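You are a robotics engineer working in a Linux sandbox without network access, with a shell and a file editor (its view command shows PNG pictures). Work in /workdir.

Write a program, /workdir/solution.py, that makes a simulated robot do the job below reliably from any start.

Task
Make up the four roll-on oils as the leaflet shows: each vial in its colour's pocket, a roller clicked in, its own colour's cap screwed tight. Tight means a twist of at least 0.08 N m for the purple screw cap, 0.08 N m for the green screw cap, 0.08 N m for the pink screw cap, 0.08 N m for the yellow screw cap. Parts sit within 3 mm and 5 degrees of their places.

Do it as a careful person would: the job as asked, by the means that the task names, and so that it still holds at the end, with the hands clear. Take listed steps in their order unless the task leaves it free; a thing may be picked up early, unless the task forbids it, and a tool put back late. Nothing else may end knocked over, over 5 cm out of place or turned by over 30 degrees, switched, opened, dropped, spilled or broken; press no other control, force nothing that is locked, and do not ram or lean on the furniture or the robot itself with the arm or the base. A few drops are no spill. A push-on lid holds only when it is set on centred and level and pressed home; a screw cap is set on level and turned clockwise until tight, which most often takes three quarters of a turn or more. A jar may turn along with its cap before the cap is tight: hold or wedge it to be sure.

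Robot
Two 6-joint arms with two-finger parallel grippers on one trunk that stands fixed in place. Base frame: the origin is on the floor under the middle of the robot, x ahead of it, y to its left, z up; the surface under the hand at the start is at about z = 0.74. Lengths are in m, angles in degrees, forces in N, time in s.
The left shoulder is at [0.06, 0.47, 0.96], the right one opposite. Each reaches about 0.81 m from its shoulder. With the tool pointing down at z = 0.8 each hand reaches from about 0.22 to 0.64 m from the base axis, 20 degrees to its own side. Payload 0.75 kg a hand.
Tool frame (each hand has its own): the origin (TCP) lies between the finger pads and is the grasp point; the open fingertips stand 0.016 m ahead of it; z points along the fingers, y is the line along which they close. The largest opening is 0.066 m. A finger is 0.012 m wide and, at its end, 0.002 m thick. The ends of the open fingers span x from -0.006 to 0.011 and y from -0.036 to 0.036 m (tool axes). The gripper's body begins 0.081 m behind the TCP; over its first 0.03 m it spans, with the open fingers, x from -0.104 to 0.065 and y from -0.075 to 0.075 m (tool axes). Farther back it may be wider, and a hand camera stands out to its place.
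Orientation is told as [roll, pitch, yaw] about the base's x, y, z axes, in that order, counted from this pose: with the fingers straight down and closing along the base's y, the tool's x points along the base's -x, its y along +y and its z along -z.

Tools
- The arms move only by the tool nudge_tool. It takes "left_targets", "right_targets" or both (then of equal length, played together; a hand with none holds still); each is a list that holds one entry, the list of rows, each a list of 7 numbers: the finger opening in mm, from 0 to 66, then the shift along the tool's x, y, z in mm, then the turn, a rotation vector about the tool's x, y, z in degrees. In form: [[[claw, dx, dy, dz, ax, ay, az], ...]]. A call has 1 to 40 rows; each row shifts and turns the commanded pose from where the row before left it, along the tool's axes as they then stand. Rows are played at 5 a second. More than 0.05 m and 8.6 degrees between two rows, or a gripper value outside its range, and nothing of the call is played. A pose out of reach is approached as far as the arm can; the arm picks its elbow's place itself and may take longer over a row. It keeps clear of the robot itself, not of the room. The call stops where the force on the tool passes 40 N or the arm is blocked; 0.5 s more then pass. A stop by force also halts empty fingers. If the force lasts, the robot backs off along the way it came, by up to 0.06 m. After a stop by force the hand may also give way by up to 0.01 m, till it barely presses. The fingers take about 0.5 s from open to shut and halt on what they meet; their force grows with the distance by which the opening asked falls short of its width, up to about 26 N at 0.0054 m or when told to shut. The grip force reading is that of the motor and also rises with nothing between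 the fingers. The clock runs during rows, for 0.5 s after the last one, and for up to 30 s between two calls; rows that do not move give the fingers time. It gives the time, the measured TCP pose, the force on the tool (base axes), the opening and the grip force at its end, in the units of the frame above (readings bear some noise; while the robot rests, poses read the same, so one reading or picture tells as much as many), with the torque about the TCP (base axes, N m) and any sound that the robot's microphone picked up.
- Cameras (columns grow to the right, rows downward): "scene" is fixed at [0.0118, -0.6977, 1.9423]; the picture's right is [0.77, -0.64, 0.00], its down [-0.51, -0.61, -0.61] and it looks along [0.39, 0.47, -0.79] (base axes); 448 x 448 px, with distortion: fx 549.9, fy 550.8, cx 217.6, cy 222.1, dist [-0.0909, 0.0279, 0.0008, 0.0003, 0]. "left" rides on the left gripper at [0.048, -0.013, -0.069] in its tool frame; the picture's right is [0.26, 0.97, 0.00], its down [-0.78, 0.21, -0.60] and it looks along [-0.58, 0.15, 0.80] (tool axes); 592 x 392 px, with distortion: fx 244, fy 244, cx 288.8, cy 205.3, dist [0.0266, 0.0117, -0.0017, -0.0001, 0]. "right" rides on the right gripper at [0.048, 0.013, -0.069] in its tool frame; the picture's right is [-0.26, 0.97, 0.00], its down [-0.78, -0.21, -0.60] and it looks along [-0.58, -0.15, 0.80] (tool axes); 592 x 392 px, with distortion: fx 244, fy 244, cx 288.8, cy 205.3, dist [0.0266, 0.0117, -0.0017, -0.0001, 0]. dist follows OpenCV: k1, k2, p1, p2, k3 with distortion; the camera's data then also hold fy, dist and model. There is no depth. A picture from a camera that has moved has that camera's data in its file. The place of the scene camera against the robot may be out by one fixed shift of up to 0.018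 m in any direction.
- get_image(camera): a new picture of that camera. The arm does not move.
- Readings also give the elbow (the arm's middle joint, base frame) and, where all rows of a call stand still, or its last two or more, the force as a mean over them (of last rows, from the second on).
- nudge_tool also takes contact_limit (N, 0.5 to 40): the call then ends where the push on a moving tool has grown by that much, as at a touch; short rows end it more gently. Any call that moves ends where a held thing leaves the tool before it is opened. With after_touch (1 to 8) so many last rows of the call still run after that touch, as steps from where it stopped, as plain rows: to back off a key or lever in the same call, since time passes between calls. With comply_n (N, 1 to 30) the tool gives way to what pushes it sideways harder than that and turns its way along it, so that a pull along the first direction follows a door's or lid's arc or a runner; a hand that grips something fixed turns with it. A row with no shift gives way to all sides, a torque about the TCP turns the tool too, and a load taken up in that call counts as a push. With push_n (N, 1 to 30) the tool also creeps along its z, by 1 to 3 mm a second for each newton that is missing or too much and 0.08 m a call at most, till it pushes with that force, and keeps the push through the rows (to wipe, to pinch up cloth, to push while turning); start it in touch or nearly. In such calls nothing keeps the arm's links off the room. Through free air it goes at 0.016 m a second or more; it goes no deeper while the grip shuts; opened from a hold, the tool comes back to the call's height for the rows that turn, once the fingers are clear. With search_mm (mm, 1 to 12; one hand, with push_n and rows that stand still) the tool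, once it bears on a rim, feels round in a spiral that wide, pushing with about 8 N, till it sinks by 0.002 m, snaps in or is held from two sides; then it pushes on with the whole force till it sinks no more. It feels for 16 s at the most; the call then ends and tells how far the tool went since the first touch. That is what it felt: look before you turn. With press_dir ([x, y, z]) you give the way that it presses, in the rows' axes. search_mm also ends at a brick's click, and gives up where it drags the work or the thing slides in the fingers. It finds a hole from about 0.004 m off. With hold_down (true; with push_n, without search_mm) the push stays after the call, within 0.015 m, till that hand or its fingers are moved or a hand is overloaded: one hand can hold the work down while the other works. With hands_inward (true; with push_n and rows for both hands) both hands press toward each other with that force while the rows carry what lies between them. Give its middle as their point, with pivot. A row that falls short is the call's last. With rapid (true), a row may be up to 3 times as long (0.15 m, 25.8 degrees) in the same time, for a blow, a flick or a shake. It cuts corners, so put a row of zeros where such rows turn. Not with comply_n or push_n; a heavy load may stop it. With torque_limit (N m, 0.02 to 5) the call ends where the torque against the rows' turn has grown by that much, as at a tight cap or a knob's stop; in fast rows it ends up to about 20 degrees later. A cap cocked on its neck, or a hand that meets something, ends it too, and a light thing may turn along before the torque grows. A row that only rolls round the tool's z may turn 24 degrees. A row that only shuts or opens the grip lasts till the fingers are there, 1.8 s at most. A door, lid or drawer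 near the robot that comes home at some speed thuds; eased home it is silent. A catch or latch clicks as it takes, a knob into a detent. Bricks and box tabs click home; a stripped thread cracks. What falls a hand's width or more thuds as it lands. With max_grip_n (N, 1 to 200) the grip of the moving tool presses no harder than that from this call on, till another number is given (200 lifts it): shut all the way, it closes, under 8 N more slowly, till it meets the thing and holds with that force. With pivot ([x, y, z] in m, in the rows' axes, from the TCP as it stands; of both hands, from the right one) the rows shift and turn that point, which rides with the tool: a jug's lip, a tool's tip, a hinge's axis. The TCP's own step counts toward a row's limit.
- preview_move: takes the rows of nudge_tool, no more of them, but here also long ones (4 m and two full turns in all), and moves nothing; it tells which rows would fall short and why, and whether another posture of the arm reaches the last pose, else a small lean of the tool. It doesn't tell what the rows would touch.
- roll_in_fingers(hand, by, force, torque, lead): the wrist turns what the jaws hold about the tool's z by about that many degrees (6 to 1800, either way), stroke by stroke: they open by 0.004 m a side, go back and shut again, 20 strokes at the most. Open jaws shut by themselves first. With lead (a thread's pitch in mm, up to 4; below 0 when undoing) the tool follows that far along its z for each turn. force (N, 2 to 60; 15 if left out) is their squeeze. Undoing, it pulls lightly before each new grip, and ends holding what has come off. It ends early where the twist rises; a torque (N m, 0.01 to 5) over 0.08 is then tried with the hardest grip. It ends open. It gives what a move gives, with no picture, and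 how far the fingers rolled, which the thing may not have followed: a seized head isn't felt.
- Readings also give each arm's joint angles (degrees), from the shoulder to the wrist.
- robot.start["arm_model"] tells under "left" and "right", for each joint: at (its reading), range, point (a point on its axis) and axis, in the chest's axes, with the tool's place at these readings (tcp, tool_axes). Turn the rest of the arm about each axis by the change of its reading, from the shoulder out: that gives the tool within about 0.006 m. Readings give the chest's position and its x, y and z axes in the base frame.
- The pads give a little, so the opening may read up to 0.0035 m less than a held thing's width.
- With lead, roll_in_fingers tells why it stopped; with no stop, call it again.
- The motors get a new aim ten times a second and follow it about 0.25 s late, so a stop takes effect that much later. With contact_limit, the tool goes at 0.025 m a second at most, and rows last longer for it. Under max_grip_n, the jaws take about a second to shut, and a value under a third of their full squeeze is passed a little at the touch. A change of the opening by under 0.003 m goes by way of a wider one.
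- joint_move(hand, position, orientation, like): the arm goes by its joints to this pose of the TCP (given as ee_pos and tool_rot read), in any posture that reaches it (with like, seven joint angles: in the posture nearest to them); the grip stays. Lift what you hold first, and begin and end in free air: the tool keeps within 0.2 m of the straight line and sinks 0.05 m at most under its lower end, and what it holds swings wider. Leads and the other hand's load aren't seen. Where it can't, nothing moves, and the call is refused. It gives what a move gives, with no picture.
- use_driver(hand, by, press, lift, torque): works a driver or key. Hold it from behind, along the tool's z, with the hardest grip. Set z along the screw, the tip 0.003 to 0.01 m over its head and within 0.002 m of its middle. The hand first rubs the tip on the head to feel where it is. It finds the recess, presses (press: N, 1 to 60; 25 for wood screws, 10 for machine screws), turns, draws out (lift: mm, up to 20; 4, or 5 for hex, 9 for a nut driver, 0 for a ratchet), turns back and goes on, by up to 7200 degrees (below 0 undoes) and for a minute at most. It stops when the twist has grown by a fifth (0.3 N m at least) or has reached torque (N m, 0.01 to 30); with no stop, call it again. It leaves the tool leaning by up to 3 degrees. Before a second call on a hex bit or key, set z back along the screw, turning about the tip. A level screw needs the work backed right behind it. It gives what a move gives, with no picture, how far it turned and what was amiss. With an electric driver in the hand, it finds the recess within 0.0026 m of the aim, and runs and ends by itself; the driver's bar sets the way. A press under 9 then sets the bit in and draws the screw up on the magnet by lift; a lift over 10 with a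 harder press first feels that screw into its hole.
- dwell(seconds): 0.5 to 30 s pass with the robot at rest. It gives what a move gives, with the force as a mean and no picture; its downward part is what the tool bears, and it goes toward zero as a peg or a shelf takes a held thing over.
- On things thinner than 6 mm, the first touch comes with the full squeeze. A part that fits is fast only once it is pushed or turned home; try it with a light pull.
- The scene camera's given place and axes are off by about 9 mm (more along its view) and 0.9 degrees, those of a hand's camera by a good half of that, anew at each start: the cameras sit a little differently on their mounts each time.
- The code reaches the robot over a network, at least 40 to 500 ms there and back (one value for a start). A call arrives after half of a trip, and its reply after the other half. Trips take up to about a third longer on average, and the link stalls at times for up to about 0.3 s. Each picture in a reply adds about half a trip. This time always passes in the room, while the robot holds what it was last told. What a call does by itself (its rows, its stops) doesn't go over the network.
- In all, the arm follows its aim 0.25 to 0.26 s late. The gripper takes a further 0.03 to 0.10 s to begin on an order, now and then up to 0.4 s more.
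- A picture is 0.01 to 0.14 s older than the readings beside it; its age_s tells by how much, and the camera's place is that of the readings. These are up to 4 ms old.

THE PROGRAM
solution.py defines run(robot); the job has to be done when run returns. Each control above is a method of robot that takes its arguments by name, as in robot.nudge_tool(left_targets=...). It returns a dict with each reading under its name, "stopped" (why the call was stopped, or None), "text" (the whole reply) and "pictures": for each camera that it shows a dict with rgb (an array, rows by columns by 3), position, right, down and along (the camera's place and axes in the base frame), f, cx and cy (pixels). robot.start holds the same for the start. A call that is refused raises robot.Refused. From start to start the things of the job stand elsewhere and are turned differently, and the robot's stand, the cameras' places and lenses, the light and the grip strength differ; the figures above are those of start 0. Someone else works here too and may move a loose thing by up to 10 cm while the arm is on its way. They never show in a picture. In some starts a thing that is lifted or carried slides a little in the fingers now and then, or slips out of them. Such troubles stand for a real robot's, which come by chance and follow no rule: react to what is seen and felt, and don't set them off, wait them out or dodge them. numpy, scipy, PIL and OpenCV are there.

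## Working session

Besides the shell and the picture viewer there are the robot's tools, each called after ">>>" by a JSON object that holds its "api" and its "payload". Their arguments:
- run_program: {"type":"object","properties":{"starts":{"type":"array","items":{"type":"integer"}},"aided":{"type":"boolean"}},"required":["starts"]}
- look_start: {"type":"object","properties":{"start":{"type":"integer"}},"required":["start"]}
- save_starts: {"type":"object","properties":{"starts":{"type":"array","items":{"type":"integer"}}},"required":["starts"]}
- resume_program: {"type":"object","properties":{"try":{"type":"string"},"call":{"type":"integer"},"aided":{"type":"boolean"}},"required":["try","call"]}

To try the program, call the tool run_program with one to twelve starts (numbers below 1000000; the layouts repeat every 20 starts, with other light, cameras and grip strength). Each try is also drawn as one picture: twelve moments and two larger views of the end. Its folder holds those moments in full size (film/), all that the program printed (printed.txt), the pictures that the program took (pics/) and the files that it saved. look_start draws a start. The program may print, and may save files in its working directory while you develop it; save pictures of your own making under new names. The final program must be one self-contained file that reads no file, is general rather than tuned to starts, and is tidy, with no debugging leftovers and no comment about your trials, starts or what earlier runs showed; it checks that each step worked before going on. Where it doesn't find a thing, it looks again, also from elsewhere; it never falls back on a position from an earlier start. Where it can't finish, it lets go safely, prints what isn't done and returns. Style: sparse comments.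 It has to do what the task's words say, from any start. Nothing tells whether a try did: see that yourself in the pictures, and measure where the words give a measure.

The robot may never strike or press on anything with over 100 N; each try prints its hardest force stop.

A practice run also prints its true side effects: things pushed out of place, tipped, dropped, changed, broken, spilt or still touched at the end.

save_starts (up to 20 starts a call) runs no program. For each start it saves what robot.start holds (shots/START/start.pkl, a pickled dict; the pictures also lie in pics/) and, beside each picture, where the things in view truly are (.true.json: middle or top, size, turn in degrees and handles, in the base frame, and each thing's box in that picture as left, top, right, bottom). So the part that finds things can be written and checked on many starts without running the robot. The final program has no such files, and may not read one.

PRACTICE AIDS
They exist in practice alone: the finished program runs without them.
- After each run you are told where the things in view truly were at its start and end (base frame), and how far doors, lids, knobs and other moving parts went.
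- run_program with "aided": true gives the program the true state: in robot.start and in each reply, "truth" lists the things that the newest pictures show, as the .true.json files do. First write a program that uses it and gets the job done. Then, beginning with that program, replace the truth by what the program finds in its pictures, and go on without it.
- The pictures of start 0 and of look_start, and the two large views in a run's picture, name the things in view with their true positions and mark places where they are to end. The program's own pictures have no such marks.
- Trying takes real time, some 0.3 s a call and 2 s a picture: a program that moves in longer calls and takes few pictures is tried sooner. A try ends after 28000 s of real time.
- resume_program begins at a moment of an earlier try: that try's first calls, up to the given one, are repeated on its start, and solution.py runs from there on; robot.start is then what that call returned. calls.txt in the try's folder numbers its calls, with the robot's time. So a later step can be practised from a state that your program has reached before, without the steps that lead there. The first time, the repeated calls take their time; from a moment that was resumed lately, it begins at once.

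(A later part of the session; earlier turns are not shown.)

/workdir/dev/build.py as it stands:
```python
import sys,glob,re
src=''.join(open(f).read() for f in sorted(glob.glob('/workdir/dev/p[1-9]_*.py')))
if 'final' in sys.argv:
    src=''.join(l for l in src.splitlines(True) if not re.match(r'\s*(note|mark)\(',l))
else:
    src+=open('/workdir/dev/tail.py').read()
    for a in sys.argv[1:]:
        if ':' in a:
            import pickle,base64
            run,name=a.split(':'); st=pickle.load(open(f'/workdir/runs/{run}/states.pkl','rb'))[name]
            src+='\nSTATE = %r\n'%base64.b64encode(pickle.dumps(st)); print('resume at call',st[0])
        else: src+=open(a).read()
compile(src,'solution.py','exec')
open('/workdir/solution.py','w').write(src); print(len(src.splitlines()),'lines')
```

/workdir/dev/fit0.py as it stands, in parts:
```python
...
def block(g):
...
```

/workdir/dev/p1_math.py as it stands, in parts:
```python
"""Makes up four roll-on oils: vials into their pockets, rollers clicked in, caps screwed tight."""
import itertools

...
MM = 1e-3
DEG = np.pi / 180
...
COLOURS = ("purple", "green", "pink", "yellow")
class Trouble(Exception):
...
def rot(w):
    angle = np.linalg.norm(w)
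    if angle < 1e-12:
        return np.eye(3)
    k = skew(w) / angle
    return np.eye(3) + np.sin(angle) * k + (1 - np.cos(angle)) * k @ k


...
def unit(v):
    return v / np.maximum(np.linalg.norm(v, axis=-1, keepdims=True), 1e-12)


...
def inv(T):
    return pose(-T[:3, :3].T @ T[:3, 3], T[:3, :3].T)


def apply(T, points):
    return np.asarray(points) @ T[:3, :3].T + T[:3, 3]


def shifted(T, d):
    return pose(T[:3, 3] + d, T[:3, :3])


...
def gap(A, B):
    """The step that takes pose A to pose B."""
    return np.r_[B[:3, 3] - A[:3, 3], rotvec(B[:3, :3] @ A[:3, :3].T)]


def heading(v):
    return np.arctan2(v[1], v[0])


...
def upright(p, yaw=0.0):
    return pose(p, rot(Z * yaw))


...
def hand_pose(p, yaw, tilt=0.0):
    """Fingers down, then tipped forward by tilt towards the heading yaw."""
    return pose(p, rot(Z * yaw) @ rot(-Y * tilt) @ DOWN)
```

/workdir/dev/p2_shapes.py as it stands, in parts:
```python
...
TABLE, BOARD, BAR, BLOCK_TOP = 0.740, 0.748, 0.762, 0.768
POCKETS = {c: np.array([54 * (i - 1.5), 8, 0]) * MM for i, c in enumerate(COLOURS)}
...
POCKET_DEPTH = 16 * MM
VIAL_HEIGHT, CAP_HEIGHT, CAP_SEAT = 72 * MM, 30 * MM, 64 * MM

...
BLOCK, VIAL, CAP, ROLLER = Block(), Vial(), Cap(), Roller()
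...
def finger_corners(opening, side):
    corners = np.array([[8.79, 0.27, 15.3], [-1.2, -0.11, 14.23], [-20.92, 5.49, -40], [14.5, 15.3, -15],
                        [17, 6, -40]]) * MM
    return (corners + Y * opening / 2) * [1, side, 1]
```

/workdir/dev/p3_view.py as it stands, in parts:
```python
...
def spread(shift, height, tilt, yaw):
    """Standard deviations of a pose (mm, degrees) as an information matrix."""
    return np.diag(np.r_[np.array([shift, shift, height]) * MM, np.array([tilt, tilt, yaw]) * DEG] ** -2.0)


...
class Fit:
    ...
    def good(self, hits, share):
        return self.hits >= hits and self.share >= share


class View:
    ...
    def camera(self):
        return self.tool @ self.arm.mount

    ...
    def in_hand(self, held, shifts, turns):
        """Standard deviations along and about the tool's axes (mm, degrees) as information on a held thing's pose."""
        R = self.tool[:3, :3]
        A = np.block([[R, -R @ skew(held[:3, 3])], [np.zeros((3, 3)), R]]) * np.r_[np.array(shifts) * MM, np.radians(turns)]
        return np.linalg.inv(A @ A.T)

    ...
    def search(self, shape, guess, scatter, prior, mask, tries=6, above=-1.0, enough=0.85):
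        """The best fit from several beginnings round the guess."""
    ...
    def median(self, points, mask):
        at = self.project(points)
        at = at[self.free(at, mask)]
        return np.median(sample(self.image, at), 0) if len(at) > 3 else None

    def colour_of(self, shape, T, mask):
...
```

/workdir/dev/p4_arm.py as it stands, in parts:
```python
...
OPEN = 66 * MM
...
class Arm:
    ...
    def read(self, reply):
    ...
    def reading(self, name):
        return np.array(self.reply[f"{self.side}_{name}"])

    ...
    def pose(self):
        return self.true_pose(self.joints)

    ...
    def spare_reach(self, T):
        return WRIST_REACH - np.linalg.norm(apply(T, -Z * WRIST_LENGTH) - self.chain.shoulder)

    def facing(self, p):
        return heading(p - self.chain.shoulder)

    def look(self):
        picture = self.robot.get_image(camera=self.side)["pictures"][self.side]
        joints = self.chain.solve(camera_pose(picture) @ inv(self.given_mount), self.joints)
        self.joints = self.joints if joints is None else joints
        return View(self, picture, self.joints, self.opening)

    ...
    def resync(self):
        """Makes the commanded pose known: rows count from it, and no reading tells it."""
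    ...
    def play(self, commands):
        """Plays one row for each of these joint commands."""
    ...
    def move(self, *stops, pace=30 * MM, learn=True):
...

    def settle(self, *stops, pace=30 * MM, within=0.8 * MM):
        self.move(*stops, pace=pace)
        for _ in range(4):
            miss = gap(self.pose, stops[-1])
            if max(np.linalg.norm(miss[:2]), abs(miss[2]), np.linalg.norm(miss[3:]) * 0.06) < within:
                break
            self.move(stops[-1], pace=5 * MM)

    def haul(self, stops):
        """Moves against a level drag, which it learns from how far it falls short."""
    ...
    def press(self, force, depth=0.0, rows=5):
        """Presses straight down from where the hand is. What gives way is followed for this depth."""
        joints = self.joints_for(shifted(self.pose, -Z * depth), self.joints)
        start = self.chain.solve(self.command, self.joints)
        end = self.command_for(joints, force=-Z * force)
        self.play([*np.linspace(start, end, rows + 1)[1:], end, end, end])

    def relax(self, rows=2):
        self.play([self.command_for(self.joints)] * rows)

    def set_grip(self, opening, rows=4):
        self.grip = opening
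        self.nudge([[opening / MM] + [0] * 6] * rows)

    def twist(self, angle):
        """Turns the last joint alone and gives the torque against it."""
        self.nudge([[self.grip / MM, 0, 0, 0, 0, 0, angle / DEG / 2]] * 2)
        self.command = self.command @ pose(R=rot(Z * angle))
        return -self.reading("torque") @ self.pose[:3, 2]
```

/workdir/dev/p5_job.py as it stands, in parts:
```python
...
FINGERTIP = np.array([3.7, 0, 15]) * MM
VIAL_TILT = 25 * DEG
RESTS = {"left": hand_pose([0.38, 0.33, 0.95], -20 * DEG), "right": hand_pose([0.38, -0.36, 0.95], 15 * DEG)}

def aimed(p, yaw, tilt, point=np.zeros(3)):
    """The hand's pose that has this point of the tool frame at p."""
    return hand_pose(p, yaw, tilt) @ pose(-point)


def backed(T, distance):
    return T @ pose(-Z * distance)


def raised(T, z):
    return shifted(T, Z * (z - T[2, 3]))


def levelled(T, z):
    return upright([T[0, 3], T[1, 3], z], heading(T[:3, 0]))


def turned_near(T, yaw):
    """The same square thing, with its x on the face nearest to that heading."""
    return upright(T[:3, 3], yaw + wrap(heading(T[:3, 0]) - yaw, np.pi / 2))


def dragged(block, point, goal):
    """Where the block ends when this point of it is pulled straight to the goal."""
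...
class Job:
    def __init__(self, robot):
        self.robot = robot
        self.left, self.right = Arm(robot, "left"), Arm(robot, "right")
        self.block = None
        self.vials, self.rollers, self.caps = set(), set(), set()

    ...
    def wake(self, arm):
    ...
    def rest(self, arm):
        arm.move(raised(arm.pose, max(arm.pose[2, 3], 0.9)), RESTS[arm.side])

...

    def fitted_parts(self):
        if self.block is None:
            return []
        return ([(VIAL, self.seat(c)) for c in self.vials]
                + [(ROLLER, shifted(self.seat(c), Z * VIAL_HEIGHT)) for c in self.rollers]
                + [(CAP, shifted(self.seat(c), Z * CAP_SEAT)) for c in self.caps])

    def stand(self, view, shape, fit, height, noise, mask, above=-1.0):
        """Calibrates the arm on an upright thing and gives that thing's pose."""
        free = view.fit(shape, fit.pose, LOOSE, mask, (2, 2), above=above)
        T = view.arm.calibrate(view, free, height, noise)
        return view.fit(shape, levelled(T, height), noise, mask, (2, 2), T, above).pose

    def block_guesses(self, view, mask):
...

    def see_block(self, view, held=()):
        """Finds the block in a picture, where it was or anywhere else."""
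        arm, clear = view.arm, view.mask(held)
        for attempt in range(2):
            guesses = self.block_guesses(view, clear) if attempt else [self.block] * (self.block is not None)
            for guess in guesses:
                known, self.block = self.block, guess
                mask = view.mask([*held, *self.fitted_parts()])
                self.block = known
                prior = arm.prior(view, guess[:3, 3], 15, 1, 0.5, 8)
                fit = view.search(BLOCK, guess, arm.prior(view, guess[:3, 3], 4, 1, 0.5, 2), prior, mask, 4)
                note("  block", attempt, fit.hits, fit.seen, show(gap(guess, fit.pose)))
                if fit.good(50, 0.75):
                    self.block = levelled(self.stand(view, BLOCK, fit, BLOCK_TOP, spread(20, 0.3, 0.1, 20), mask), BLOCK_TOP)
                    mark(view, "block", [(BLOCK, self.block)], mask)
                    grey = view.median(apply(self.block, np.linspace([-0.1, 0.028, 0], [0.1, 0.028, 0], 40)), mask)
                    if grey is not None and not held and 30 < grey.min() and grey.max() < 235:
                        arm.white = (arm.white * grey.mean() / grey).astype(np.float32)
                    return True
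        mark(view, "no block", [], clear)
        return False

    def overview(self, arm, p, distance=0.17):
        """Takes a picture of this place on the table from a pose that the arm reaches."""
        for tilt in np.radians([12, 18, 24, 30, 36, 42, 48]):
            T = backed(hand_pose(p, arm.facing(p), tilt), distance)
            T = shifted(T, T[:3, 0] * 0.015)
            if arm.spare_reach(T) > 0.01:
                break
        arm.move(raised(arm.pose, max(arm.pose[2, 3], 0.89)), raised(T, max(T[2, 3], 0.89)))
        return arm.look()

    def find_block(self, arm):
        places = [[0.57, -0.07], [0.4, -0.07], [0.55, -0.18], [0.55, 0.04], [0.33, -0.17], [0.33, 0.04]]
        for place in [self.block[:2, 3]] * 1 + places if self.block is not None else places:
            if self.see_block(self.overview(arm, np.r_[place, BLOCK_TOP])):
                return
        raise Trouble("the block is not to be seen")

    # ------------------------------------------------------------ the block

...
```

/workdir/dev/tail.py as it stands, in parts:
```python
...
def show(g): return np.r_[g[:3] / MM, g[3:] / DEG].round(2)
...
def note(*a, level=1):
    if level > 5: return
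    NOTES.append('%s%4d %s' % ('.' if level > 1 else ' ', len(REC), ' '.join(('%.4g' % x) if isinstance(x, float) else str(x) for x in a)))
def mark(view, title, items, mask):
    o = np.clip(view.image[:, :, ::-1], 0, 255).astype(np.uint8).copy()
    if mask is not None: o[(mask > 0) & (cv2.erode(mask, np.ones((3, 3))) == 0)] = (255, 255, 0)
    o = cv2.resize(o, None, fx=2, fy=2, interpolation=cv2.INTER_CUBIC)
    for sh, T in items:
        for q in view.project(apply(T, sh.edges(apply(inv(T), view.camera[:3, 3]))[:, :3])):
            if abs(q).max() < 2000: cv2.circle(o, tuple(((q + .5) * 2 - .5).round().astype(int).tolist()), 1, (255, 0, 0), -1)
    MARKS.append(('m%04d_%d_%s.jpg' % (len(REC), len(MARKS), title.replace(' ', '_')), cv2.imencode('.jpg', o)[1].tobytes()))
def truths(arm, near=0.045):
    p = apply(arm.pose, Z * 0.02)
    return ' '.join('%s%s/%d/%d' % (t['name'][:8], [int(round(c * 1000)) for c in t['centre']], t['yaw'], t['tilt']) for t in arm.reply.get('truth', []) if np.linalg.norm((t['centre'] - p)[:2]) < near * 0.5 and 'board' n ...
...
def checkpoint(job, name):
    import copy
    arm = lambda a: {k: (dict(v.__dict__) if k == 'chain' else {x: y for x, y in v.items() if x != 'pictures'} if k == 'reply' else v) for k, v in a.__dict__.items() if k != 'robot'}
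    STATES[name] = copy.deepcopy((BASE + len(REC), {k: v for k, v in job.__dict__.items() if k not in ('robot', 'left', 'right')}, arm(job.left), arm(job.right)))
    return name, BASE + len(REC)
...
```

```bash
cd /workdir && df -h . | tail -1 && du -sh runs && ls runs/018_start13/pics | head -5 && python3 - <<'EOF'
s=open('dev/p5_job.py').read()
head=s[:s.index('    def see_block(')]
head=head.replace('VIAL_TILT = 25 * DEG','VIAL_TILT, ROLLER_TILT = 35 * DEG, 10 * DEG\nSAFE_HEIGHT = 0.895')
head=head.replace('''        arm.move(raised(arm.pose, max(arm.pose[2, 3], 0.9)), RESTS[arm.side])''','''        arm.move(lifted(arm.pose), RESTS[arm.side])''')
head=head.replace('''def levelled(T, z):''','''def lifted(T):
    return raised(T, max(T[2, 3], SAFE_HEIGHT))


def apart(A, B):
    return np.linalg.norm(A[:2, 3] - B[:2, 3])


def levelled(T, z):''')
head=head.replace('''RESTS = {''','''AREAS = {"block": (0.57, -0.07), "vials": (0.575, 0.25), "rollers": (0.6, -0.39), "caps": (0.54, -0.39)}
ROUND_ABOUT = [(0, 0), (-0.05, 0.1), (-0.05, -0.1), (-0.16, 0), (0.05, 0), (-0.2, 0.14), (-0.2, -0.14)]
RESTS = {''')
body='''    def see_block(self, view, held=()):
        """Finds the block in a picture, where it was or anywhere else."""
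        arm, best = view.arm, (0.75, None, None)
        for fresh in (False, True):
            guesses = self.block_guesses(view, view.mask(held)) if fresh else [self.block] * (self.block is not None)
            for guess in guesses:
                mask = view.mask([*held, *self.fitted_parts(guess)])
                scatter, prior = (arm.prior(view, guess[:3, 3], k * 4, 1, 0.5, k * 2) for k in (1, 4))
                fit = view.search(BLOCK, guess, scatter, prior, mask, 6, enough=0.88)
                note("  block", fresh, fit.hits, fit.seen, show(gap(guess, fit.pose)))
                if fit.good(50 if fresh else 36, best[0]):
                    best = (fit.share, fit, mask)
                if best[0] > 0.86:
                    break
            if best[0] > 0.86:
                break
        _, fit, mask = best
        if fit is None:
            mark(view, "no block", [], view.mask(held))
            return None
        self.block = levelled(self.stand(view, BLOCK, fit, BLOCK_TOP, spread(20, 0.3, 0.1, 20), mask), BLOCK_TOP)
        mark(view, "block", [(BLOCK, self.block)], mask)
        grey = view.median(apply(self.block, np.linspace([-0.1, 0.028, 0], [0.1, 0.028, 0], 40)), mask)
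        if grey is not None and not held and 30 < grey.min() and grey.max() < 235:
            arm.white = (arm.white * grey.mean() / grey).astype(np.float32)
        return self.block

    def see_vial(self, view, colour, known=None):
        arm, mask = view.arm, view.mask(self.fitted_parts(self.block))
        guesses = [] if known is None else [known]
        for p in view.spots(colour, BOARD + 38 * MM, 13 * MM, mask, 3):
            away = unit((p - view.camera[:3, 3]) * [1, 1, 0])
            guesses += [upright(np.r_[(p + away * 10 * MM)[:2], BOARD], yaw * DEG) for yaw in (0, 30, 60)]
        best = None
        for guess in guesses:
            p = guess[:3, 3]
            fit = view.search(VIAL, guess, arm.prior(view, p, 3, 1, 0.5, 5), arm.prior(view, p, 15, 3, 0.5, 20), mask, 4)
            if fit.good(45, 0.6) and view.colour_of(VIAL, fit.pose, mask) == colour:
                if best is None or fit.hits * fit.share > best.hits * best.share:
                    best = fit
                if best.good(60, 0.75):
                    break
        if best is None:
            mark(view, "no vial " + colour, [], mask)
            return None
        T = self.stand(view, VIAL, best, BOARD, spread(20, 1.5, 0.5, 20), mask)
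        note("  vial", colour, best.hits, best.seen, T[:3, 3] * 1000, heading(T[:3, 0]) / DEG)
        mark(view, "vial " + colour, [(VIAL, T)], mask)
        return turned_near(T, arm.facing(T[:3, 3]))

    def see_round(self, view, shape, colour, height, known=None):
        arm, mask = view.arm, view.mask(self.fitted_parts(self.block))
        middle = shape.solids[-1][:, 2].max() * 0.6
        spots = view.spots(colour, height + middle, shape.solids[0][:, 0].max(), mask, 8)
        found = []
        for p in ([] if known is None else [known[:3, 3]]) + spots:
            guess = upright(np.r_[p[:2], height])
            fit = view.search(shape, guess, arm.prior(view, p, 2, 1, 0.5, 1), arm.prior(view, p, 10, 2, 0.5, 1), mask, 3)
            note("   round", colour, p * 1000, fit.hits, fit.seen, show(gap(guess, fit.pose)))
            if fit.good(25, 0.75) and (colour == "white" or view.colour_of(shape, fit.pose, mask) == colour):
                found.append(fit)
                if known is not None:
                    break
        mark(view, colour, [(shape, f.pose) for f in found], mask)
        if not found:
            return None
        if shape is CAP:
            T = self.stand(view, CAP, found[0], height, spread(20, 1.5, 1, 1), mask)
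        else:
            T = max(found, key=lambda f: f.pose[1, 3]).pose
            T = view.fit(shape, levelled(T, height), spread(10, 0.7, 0.3, 1), mask, (2, 2), T).pose
        return upright(np.r_[T[:2, 3], height], arm.facing(T[:3, 3]))

    def see_held(self, view, shape, held, above=-1.0):
        """Where the thing sits in the fingers now."""
        if view.opening < 8 * MM:
            raise Trouble("the part has slipped out")
        mask = view.mask()
        scatter, prior = view.in_hand(held, (2, 0.3, 2), (1, 4, 1)), view.in_hand(held, (4, 1, 4), (2, 10, 2))
        fit = view.search(shape, view.tool @ held, scatter, prior, mask, 8, above)
        note("  held", fit.hits, fit.seen, show(gap(held, inv(view.tool) @ fit.pose)), view.opening, truths(view.arm))
        mark(view, "held", [(shape, fit.pose)], mask)
        return inv(view.tool) @ fit.pose if shape is VIAL else held

    def see_seated(self, view, colour, held=()):
        """The vial in its pocket, where it has a little play."""
        seat, mask = self.seat(colour), view.mask(held)
        fit = view.fit(VIAL, seat, spread(0.5, 0.3, 0.3, 1), mask, (3, 2, 2), above=BLOCK_TOP + 1 * MM)
        note("  neck", fit.hits, fit.seen, show(gap(seat, fit.pose)))
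        mark(view, "neck", [(VIAL, fit.pose)], mask)
        return fit.pose

    def overview(self, arm, p, distance=0.16):
        """Takes a picture of this place on the table from a pose that the arm reaches."""
        for tilt in np.radians([12, 18, 24, 30, 36, 42, 48]):
            T = backed(hand_pose(p, arm.facing(p), tilt), distance)
            T = lifted(shifted(T, T[:3, 0] * 0.015))
            if arm.spare_reach(T) > 0.02:
                break
        while arm.spare_reach(T) < 0.01:
            T = shifted(T, 0.01 * unit((arm.chain.shoulder - p) * [1, 1, 0]))
        arm.move(lifted(arm.pose), T)
        return arm.look()

    def seek(self, arm, see, place, name):
        """Looks for a thing at this place, then round about it."""
        for offset in ROUND_ABOUT:
            p = np.r_[np.add(place, offset), BLOCK_TOP]
            found = see(self.overview(arm, p)) if p[0] > 0.27 else None
            if found is not None:
                return found
        raise Trouble(f"the {name} is not to be seen")

    def find_block(self, arm):
        self.seek(arm, self.see_block, AREAS["block"] if self.block is None else self.block[:2, 3], "block")

    # ------------------------------------------------------------ fetching and carrying

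    def close_in(self, arm, thing, see, grasp, backs):
        """Goes up to a thing in stages and looks at each, as it may have been moved."""
        for _ in range(4):
            arm.move(lifted(arm.pose), lifted(backed(grasp(thing), backs[0])), backed(grasp(thing), backs[0]))
            for back in backs:
                if back != backs[0]:
                    arm.move(backed(grasp(thing), back), pace=15 * MM)
                before, thing = thing, see(arm.look(), thing)
                if thing is None:
                    raise Trouble("the part is no longer where it was")
                if apart(before, thing) > 4 * MM + back / 8:
                    note("MOVED", show(gap(before, thing)))
                    break
            else:
                return thing
        raise Trouble("the part does not stay in one place")

    def take(self, arm, narrowest, widest):
        origin = arm.pose
        arm.set_grip(0, 6)
        note("grip", arm.opening, arm.reading("gripper_force"), truths(arm))
        if not narrowest < arm.opening < widest:
            raise Trouble("the fingers have not closed on the part")
        self.origin = origin

    def carry(self, arm, shape, held, goal, heights):
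        """Brings what is held to just over its goal, looking at both on the way down."""
        for _ in range(4):
            T = shifted(goal(None), Z * heights[0]) @ inv(held)
            arm.move(lifted(arm.pose), lifted(T), T, pace=25 * MM)
            for height in heights:
                if height != heights[0]:
                    arm.move(shifted(aim, Z * height) @ inv(held), pace=8 * MM)
                view, before = arm.look(), self.block
                held = self.see_held(view, shape, held)
                if self.see_block(view, [(shape, view.tool @ held)]) is None:
                    self.regain_block(arm, shape, held)
                    break
                aim = goal(view, [(shape, view.tool @ held)])
                note("over", height, show(gap(shifted(aim, Z * height) @ inv(held), arm.pose)), truths(arm))
                if apart(before, self.block) > 5 * MM + height / 6:
                    note("MOVED block", show(gap(before, self.block)))
                    break
            else:
                arm.settle(shifted(aim, Z * height) @ inv(held), pace=5 * MM, within=1 * MM, ready=True)
                return held, aim @ inv(held)
        raise Trouble("the block does not stay in one place")

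    def regain_block(self, arm, shape, held):
        start = raised(arm.pose, 0.95)
        for offset in ((-0.04, 0, 0), (-0.04, 0.07, 0), (-0.04, -0.07, 0), (-0.1, 0, 0)):
            T = shifted(start, rot(Z * arm.facing(start[:3, 3])) @ offset)
            arm.move(lifted(arm.pose), T)
            view = arm.look()
            if self.see_block(view, [(shape, view.tool @ held)]) is not None:
                return
        raise Trouble("the block is not to be seen")

    def release(self, arm, opening):
        arm.relax()
        arm.set_grip(opening)
        self.origin = None

    def recover(self, arm):
        """Puts back what is still held and gets the hand clear."""
        arm.resync()
        if self.origin is not None and arm.opening > 8 * MM:
            arm.move(lifted(arm.pose), lifted(self.origin), shifted(self.origin, Z * 0.02), pace=20 * MM)
            arm.settle(shifted(self.origin, Z * 0.01), pace=5 * MM)
            arm.move(self.origin, pace=4 * MM, learn=False)
        self.release(arm, max(arm.opening + 12 * MM, 30 * MM) if 8 * MM < arm.opening < 30 * MM else arm.opening)
        arm.move(backed(arm.pose, 0.04), lifted(backed(arm.pose, 0.04)), pace=15 * MM, learn=False)

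    def attempt(self, arm, step, *args):
        for left in range(4, -1, -1):
            try:
                arm.resync()
                return step(*args)
            except Trouble as trouble:
                print(trouble)
                note("TROUBLE", step.__name__, args, trouble, truths(arm))
                self.recover(arm)
                if not left:
                    raise

    # ------------------------------------------------------------ the block

    def spare_room(self, block):
        """By how much a block that stands there is within reach for what is left to do."""
        spare = []
        for colour, pocket in POCKETS.items():
            p = apply(block, pocket)
            if colour not in self.vials:
                spare.append(self.left.spare_reach(hand_pose(p + Z * 0.06, heading(block[:3, 1]), VIAL_TILT)))
            spare.append(self.right.spare_reach(hand_pose(p + Z * 0.09, 0)))
        return min(spare)

    def poking(self, p):
        arm = self.right
        poses = (aimed(p, arm.facing(p), tilt, FINGERTIP) for tilt in np.radians(np.arange(4, 41, 4)))
        return next((T for T in poses if min(arm.spare_reach(backed(T, 0.05)), arm.spare_reach(T)) > 0.012), None)

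    def plan_drag(self):
        options = []
        for colour in [c for c in COLOURS if c not in self.vials]:
            start = apply(self.block, POCKETS[colour])
            if self.poking(start) is not None:
                for x, y in itertools.product(np.arange(0.24, 0.5, 0.01), np.arange(-0.2, 0.05, 0.01)):
                    goal = np.array([x, y, BLOCK_TOP])
                    end = dragged(self.block, POCKETS[colour], goal)
                    if apply(end, BLOCK.solids[0])[:, 0].min() > 0.212:
                        options.append((self.spare_room(end), colour, goal))
        return max(options, key=lambda option: option[0], default=(-1, None, None))

    def bring_block(self):
        """Slides the block by one of its pockets to where both arms can work on it."""
        arm = self.right
        arm.grip = OPEN
        self.find_block(arm)
        for _ in range(5):
            spare = self.spare_room(self.block)
            note("block at", self.block[:2, 3], heading(self.block[:3, 0]) / DEG, "spare", spare)
            if spare > 0.035:
                return
            better, colour, goal = self.plan_drag()
            note("drag", better, colour, goal)
            if better < spare + 0.01:
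                break
            start = apply(self.block, POCKETS[colour])
            arm.move(backed(self.poking(start), 0.05))
            if self.see_block(arm.look()) is None:
                self.find_block(arm)
                continue
            before, start = start, apply(self.block, POCKETS[colour])
            if np.linalg.norm(start - before) > 0.02 or self.poking(start) is None:
                continue
            arm.set_grip(0)
            arm.settle(backed(self.poking(start), 0.008), pace=10 * MM, within=1.5 * MM)
            start, goal = start - Z * 12 * MM, goal - Z * 12 * MM
            arm.move(self.poking(start), pace=5 * MM, learn=False)
            ahead = goal + unit(goal - start) * 8 * MM
            stops = np.linspace(start, ahead, int(np.linalg.norm(goal - start) / 0.04) + 2)[1:]
            arm.haul([self.poking(p) for p in [*stops, ahead]])
            self.block = dragged(self.block, POCKETS[colour], apply(arm.pose, FINGERTIP))
            arm.move(backed(arm.pose, 0.05), pace=10 * MM, learn=False)
            arm.set_grip(OPEN)
            self.find_block(arm)
        if self.spare_room(self.block) < 0.005:
            raise Trouble("the block could not be brought within reach")

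    # ------------------------------------------------------------ the vials

    def put_vial(self, colour):
        arm = self.left

        def see(view, known=None):
            return self.see_vial(view, colour, known)

        def grasp(vial):
            return aimed(apply(vial, Z * 41 * MM), heading(vial[:3, 0]), VIAL_TILT, np.array([3, 0, 8]) * MM)

        def goal(view, covers=()):
            return self.block @ pose(POCKETS[colour], rot(Z * np.pi / 2))

        arm.grip = 46 * MM
        vial = self.close_in(arm, self.seek(arm, see, AREAS["vials"], colour + " vial"), see, grasp, (0.07, 0.035))
        arm.settle(backed(grasp(vial), 0.02), grasp(vial), pace=8 * MM)
        held = inv(arm.pose) @ vial
        self.take(arm, 20 * MM, 26 * MM)
        arm.move(shifted(arm.pose, Z * 0.02), pace=8 * MM)
        held = self.see_held(arm.look(), VIAL, held)
        held, T = self.carry(arm, VIAL, held, goal, (0.06, 0.02, 0.005))
        arm.move(shifted(T, -Z * POCKET_DEPTH), pace=3 * MM, learn=False)
        note("in", show(gap(shifted(T, -Z * POCKET_DEPTH), arm.pose)), arm.reading("contact_force"), truths(arm))
        view = arm.look()
        held = self.see_held(view, VIAL, held, BLOCK_TOP + 1 * MM)
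        if (view.tool @ held)[2, 3] > BLOCK_TOP - 9 * MM:
            raise Trouble(f"the {colour} vial has not gone into its pocket")
        self.release(arm, 34 * MM)
        self.vials.add(colour)
        arm.move(backed(arm.pose, 0.06), pace=10 * MM)
        view = arm.look()
        self.see_block(view)
        fit = view.fit(VIAL, self.seat(colour), spread(3, 5, 2, 3), view.mask(), above=BLOCK_TOP + 1 * MM)
        note("seated", colour, fit.hits, fit.seen, show(gap(self.seat(colour), fit.pose)))
        mark(view, "seated", [(VIAL, fit.pose)], None)

    # ------------------------------------------------------------ rollers and caps

    def neck(self, colour, view, covers=()):
        p = apply(self.seat(colour) if view is None else self.see_seated(view, colour, covers), Z * VIAL_HEIGHT)
        return upright(p, self.right.facing(p))

    def put_roller(self, colour):
        arm = self.right

        def see(view, known=None):
            return self.see_round(view, ROLLER, "white", BAR, known)

        def grasp(roller):
            return aimed(apply(roller, Z * 1.5 * MM), heading(roller[:3, 0]), ROLLER_TILT, FINGERTIP)

        arm.grip = 32 * MM
        roller = self.close_in(arm, self.seek(arm, see, AREAS["rollers"], "roller"), see, grasp, (0.05, 0.022))
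        arm.settle(backed(grasp(roller), 0.008), pace=5 * MM)
        arm.move(shifted(grasp(roller), -Z * 3.5 * MM), pace=3 * MM, learn=False)
        note("touch", show(gap(grasp(roller), arm.pose)), arm.reading("contact_force"))
        arm.relax()
        view = arm.look()
        floor = apply(arm.pose, finger_corners(arm.opening, 1)[0])[2]
        roller = self.see_round(view, ROLLER, "white", floor, roller)
        if roller is None:
            raise Trouble("the roller is no longer where it was")
        held = inv(arm.pose) @ roller
        note("held", held[:3, 3] / MM, floor)
        held[1, 3] = 0
        self.take(arm, 11 * MM, 16 * MM)
        arm.move(shifted(arm.pose, Z * 0.02), pace=5 * MM)
        self.see_held(arm.look(), ROLLER, held)
        held, T = self.carry(arm, ROLLER, held, functools.partial(self.neck, colour), (0.045, 0.02, 0.013))
        arm.sounds = ""
        arm.move(shifted(T, Z * 2 * MM), pace=2 * MM, learn=False)
        note("in", show(gap(T, arm.pose)), arm.reading("contact_force"), truths(arm))
        for force in (8, 14, 20):
            if "snap" not in arm.sounds:
                arm.press(force)
                note("press", force, show(gap(T, arm.pose)), arm.reading("mean force"), truths(arm))
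        if "snap" not in arm.sounds:
            raise Trouble("the roller has not clicked in")
        self.release(arm, 30 * MM)
        self.rollers.add(colour)
        arm.move(shifted(arm.pose, Z * 0.025), pace=8 * MM, learn=False)
        note("roller in", truths(arm))

    def put_cap(self, colour):
        arm = self.right

        def see(view, known=None):
            return self.see_round(view, CAP, colour, BOARD, known)

        def grasp(cap):
            return hand_pose(apply(cap, Z * 25 * MM), heading(cap[:3, 0]))

        arm.grip = 46 * MM
        cap = self.close_in(arm, self.seek(arm, see, AREAS["caps"], colour + " cap"), see, grasp, (0.06, 0.03))
        arm.settle(grasp(cap), pace=5 * MM)
        cap = see(arm.look(), cap)
        if cap is None:
            raise Trouble("the cap is no longer where it was")
        held = inv(arm.pose) @ cap
        held[1, 3] = 0
        self.take(arm, 19 * MM, 24 * MM)
        arm.move(shifted(arm.pose, Z * 0.02), pace=5 * MM)
        self.see_held(arm.look(), CAP, held)
        held, T = self.carry(arm, CAP, held, functools.partial(self.neck, colour), (0.045, 0.028, 0.017))
        arm.move(shifted(T, -Z * 6 * MM), pace=3 * MM, learn=False)
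        note("on", show(gap(T, arm.pose)), arm.reading("contact_force"), truths(arm))
        self.release(arm, 40 * MM)
        self.capped.add(colour)

    def see_cap_on(self, view, colour):
        if self.see_block(view) is None:
            raise Trouble("the block is not to be seen")
        guess, mask = shifted(self.seat(colour), Z * CAP_SEAT), view.mask()
        fit = view.search(CAP, guess, spread(1, 3, 1, 1), spread(2, 5, 2, 1), mask)
        note("  cap on", fit.hits, fit.seen, show(gap(self.seat(colour), fit.pose))[:5], truths(view.arm))
        mark(view, "cap on", [(CAP, fit.pose)], mask)
        if not fit.good(30, 0.6):
            raise Trouble(f"the {colour} cap is not to be seen on its vial")
        return fit.pose

    def screw_cap(self, colour):
        arm = self.right
        cap = shifted(self.seat(colour), Z * CAP_SEAT)

        def grasp(turn):
            return hand_pose(apply(cap, Z * 25 * MM), arm.facing(cap[:3, 3]) + turn)

        arm.grip = 40 * MM
        if apart(arm.pose, cap) > 6 * MM:
            arm.move(lifted(arm.pose), lifted(grasp(0)), shifted(grasp(0), Z * 0.035))
            cap = self.see_cap_on(arm.look(), colour)
        for _ in range(6):
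            arm.move(grasp(0), pace=30 * MM, learn=False)
            arm.move(grasp(STROKE / 2), pace=40 * MM, learn=False)
            cap = self.see_cap_on(arm.look(), colour)
            arm.settle(grasp(STROKE / 2), pace=5 * MM, within=0.7 * MM)
            arm.set_grip(0, 5)
            slack = (cap[2, 3] - self.seat(colour)[2, 3] - CAP_TIGHT) / PITCH * 2 * np.pi - 150 * DEG
            turned, torques = 0, [0, 0]
            while turned < STROKE and np.mean(torques[-2:]) < TORQUE:
                step = 4 * DEG if torques[-1] > TORQUE / 2 else 20 * DEG if turned < slack else 8 * DEG
                torques.append(arm.twist(step))
                turned += step
            note("stroke", turned / DEG, np.array(torques), arm.opening, truths(arm))
            self.release(arm, 40 * MM)
            if np.mean(torques[-2:]) >= TORQUE:
                arm.move(hand_pose(arm.pose[:3, 3] + Z * 0.02, arm.facing(cap[:3, 3])), pace=30 * MM, learn=False)
                cap = self.see_cap_on(arm.look(), colour)
                self.caps.add(colour)
                return
        raise Trouble(f"the {colour} cap does not tighten")

    def do(self):
        self.wake(self.left)
        self.wake(self.right)
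        self.attempt(self.right, self.bring_block)
        self.rest(self.right)
        note("checkpoint", checkpoint(self, "block"))
        self.attempt(self.left, self.find_block, self.left)
        for colour in ("yellow", "green", "purple", "pink"):
            self.attempt(self.left, self.put_vial, colour)
        self.rest(self.left)
        note("checkpoint", checkpoint(self, "vials"))
        self.attempt(self.right, self.find_block, self.right)
        for colour in COLOURS:
            self.attempt(self.right, self.put_roller, colour)
        note("checkpoint", checkpoint(self, "rollers"))
        for colour in COLOURS:
            self.attempt(self.right, self.put_cap, colour)
            self.attempt(self.right, self.screw_cap, colour)
        self.rest(self.right)


def run(robot):
    Job(robot).do()
'''
head=head.replace('''    def fitted_parts(self):
        if self.block is None:
            return []
        return ([(VIAL, self.seat(c)) for c in self.vials]
                + [(ROLLER, shifted(self.seat(c), Z * VIAL_HEIGHT)) for c in self.rollers]
                + [(CAP, shifted(self.seat(c), Z * CAP_SEAT)) for c in self.caps])
''','''    def fitted_parts(self, block):
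        parts = ((VIAL, self.vials, 0), (ROLLER, self.rollers, VIAL_HEIGHT), (CAP, self.capped, CAP_SEAT))
        return [(shape, block @ pose(POCKETS[c] + Z * (height - POCKET_DEPTH)))
                for shape, colours, height in parts for c in colours]
''')
head=head.replace('''        self.block = None
        self.vials, self.rollers, self.caps = set(), set(), set()''','''        self.block = self.origin = None
        self.vials, self.rollers, self.capped, self.caps = set(), set(), set(), set()''')
head=head.replace('SAFE_HEIGHT = 0.895','SAFE_HEIGHT = 0.895\nSTROKE, TORQUE = 260 * DEG, 0.16')
open('dev/p5_job.py','w').write(head+body)
p='dev/p1_math.py'; s=open(p).read(); s=s.replace('import itertools','import functools\nimport itertools'); open(p,'w').write(s)
p='dev/p2_shapes.py'; s=open(p).read(); s=s.replace('VIAL_HEIGHT, CAP_HEIGHT, CAP_SEAT = 72 * MM, 30 * MM, 64 * MM','VIAL_HEIGHT, CAP_SEAT, CAP_TIGHT, PITCH = np.array([72, 64, 61.3, 3]) * MM'); open(p,'w').write(s)
p='dev/p4_arm.py'; s=open(p).read()
s=s.replace('''    def settle(self, *stops, pace=30 * MM, within=0.8 * MM):
        self.move(*stops, pace=pace)
''','''    def settle(self, *stops, pace=30 * MM, within=0.8 * MM, ready=False):
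        if not ready:
            self.move(*stops, pace=pace)
''')
open(p,'w').write(s)
EOF
python3 dev/build.py
```

```text
/dev/vda        252G  2.3G   79G   3% /
701M	runs
171_right.json
171_right.png
173_right.json
173_right.png
175_right.json
1316 lines
```

```bash
cd /workdir && python3 - <<'EOF'
p='dev/p5_job.py'; s=open(p).read()
s=s.replace('''            arm.move(grasp(0), pace=30 * MM, learn=False)
            arm.move(grasp(STROKE / 2), pace=40 * MM, learn=False)
''','''            arm.move(grasp(0), grasp(STROKE / 2), pace=36 * MM, learn=False)
''')
open(p,'w').write(s)
EOF
python3 dev/build.py
```

```text
1315 lines
```

>>> {"api": "run_program", "payload": {"starts": [13,4], "aided": true}}

```text
start 13: the program ran to its end; ended at 705 s after 382 calls; force stops 0; side effects: none; picture: runs/027_start13/film.png
truly, at the start (base frame, m): slate filling block middle [0.562, -0.074, 0.754], turned -84.0 degrees; lavender oil vial middle [0.607, 0.193, 0.784], turned -99.0 degrees; mint oil vial middle [0.542, 0.294, 0.784], turned -99.0 degrees; rose oil vial middle [0.621, 0.282, 0.784], turned -99.0 degrees; lemon oil vial middle [0.528, 0.205, 0.784], turned -99.0 degrees; roller ball middle [0.606, -0.323, 0.764], turned -97.0 degrees; purple screw cap middle [0.514, -0.413, 0.763], turned -97.0 degrees; roller ball middle [0.599, -0.372, 0.764], turned -97.0 degrees; green screw cap middle [0.527, -0.31, 0.763], turned -97.0 degrees; roller ball middle [0.593, -0.422, 0.764], turned -97.0 degrees; pink screw cap middle [0.507, -0.464, 0.763], turned -97.0 degrees; roller ball middle [0.587, -0.471, 0.764], turned -97.0 degrees; yellow screw cap middle [0.52, -0.361, 0.763], turned -97.0 degrees; roller board middle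 [0.547, -0.391, 0.751], turned -97.0 degrees
truly, at the end (base frame, m): slate filling block middle [0.329, -0.078, 0.754], turned -157.0 degrees; lavender oil vial middle [0.616, 0.191, 0.784], turned -97.0 degrees; mint oil vial middle [0.357, -0.075, 0.788], turned -157.0 degrees; rose oil vial middle [0.621, 0.282, 0.784], turned -99.0 degrees; lemon oil vial middle [0.258, -0.118, 0.788], turned -157.0 degrees; roller ball middle [0.606, -0.323, 0.764], turned -97.0 degrees; purple screw cap middle [0.514, -0.413, 0.763], turned -97.0 degrees; roller ball middle [0.599, -0.372, 0.764], turned -97.0 degrees; green screw cap middle [0.527, -0.31, 0.763], turned -97.0 degrees; roller ball middle [0.593, -0.422, 0.764], turned -97.0 degrees; pink screw cap middle [0.507, -0.464, 0.763], turned -97.0 degrees; roller ball middle [0.587, -0.471, 0.764], turned -97.0 degrees; yellow screw cap middle [0.52, -0.361, 0.763], turned -97.0 degrees; oil bottle board middle [0.564, 0.245, 0.744], turned -99.0 degrees; roller board middle [0.547, -0.391, 0.751], turned -97.0 degrees; roll-on set leaflet middle [0.776, -0.131, 0.873], turned -86.0 degrees
the block does not stay in one place
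the block does not stay in one place
the block does not stay in one place
the block does not stay in one place
the block does not stay in one place
order(robot))
    ~~~~~~~~~~~~~~~~~~~~~~~~~~~~~~~~~~~~~^^^^^^^^^^^^^^^^^
  File "solution.py", line 1259, in run
    Job(robot).do()
    ~~~~~~~~~~~~~^^
  File "solution.py", line 1245, in do
    self.attempt(self.left, self.put_vial, colour)
    ~~~~~~~~~~~~^^^^^^^^^^^^^^^^^^^^^^^^^^^^^^^^^^
  File "solution.py", line 1012, in attempt
    return step(*args)
  File "solution.py", line 1106, in put_vial
    held, T = self.carry(arm, VIAL, held, goal, (0.06, 0.02, 0.005))
              ~~~~~~~~~~^^^^^^^^^^^^^^^^^^^^^^^^^^^^^^^^^^^^^^^^^^^^
  File "solution.py", line 981, in carry
    raise Trouble("the block does not stay in one place")
<run_path>.Trouble: the block does not stay in one place

start 4: the program ran to its end; ended at 924 s after 400 calls; force stops 0; side effects: none; picture: runs/027_start4/film.png
truly, at the start (base frame, m): slate filling block middle [0.615, -0.093, 0.754], turned -89.0 degrees; lavender oil vial middle [0.614, 0.215, 0.784], turned -82.0 degrees; mint oil vial middle [0.522, 0.293, 0.784], turned -82.0 degrees; rose oil vial middle [0.602, 0.305, 0.784], turned -82.0 degrees; lemon oil vial middle [0.535, 0.204, 0.784], turned -82.0 degrees; roller ball middle [0.586, -0.312, 0.764], turned -76.0 degrees; purple screw cap middle [0.532, -0.429, 0.763], turned -76.0 degrees; roller ball middle [0.598, -0.361, 0.764], turned -76.0 degrees; green screw cap middle [0.508, -0.328, 0.763], turned -76.0 degrees; roller ball middle [0.61, -0.409, 0.764], turned -76.0 degrees; pink screw cap middle [0.544, -0.479, 0.763], turned -76.0 degrees; roller ball middle [0.621, -0.458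, 0.764], turned -76.0 degrees; yellow screw cap middle [0.52, -0.378, 0.763], turned -76.0 degrees; roller board middle [0.555, -0.397, 0.751], turned -76.0 degrees
truly, at the end (base frame, m): slate filling block middle [0.321, -0.074, 0.754], turned -155.0 degrees; lavender oil vial middle [0.618, 0.212, 0.784], turned -82.0 degrees; mint oil vial middle [0.349, -0.07, 0.788], turned -155.0 degrees; rose oil vial middle [0.602, 0.305, 0.784], turned -82.0 degrees; lemon oil vial middle [0.252, -0.115, 0.788], turned -155.0 degrees; roller ball middle [0.586, -0.312, 0.764], turned -76.0 degrees; purple screw cap middle [0.532, -0.429, 0.763], turned -76.0 degrees; roller ball middle [0.598, -0.361, 0.764], turned -76.0 degrees; green screw cap middle [0.508, -0.328, 0.763], turned -76.0 degrees; roller ball middle [0.61, -0.409, 0.764], turned -76.0 degrees; pink screw cap middle [0.544, -0.479, 0.763], turned -76.0 degrees; roller ball middle [0.621, -0.458, 0.764], turned -76.0 degrees; yellow screw cap middle [0.52, -0.378, 0.763], turned -76.0 degrees; oil bottle board middle [0.558, 0.253, 0.744], turned -82.0 degrees; roller board middle [0.555, -0.397, 0.751], turned -76.0 degrees; roll-on set leaflet middle [0.804, -0.091, 0.873], turned -93.0 degrees
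the block does not stay in one place
the block does not stay in one place
the block does not stay in one place
the block does not stay in one place
the block does not stay in one place
order(robot))
    ~~~~~~~~~~~~~~~~~~~~~~~~~~~~~~~~~~~~~^^^^^^^^^^^^^^^^^
  File "solution.py", line 1259, in run
    Job(robot).do()
    ~~~~~~~~~~~~~^^
  File "solution.py", line 1245, in do
    self.attempt(self.left, self.put_vial, colour)
    ~~~~~~~~~~~~^^^^^^^^^^^^^^^^^^^^^^^^^^^^^^^^^^
  File "solution.py", line 1012, in attempt
    return step(*args)
  File "solution.py", line 1106, in put_vial
    held, T = self.carry(arm, VIAL, held, goal, (0.06, 0.02, 0.005))
              ~~~~~~~~~~^^^^^^^^^^^^^^^^^^^^^^^^^^^^^^^^^^^^^^^^^^^^
  File "solution.py", line 981, in carry
    raise Trouble("the block does not stay in one place")
<run_path>.Trouble: the block does not stay in one place
```

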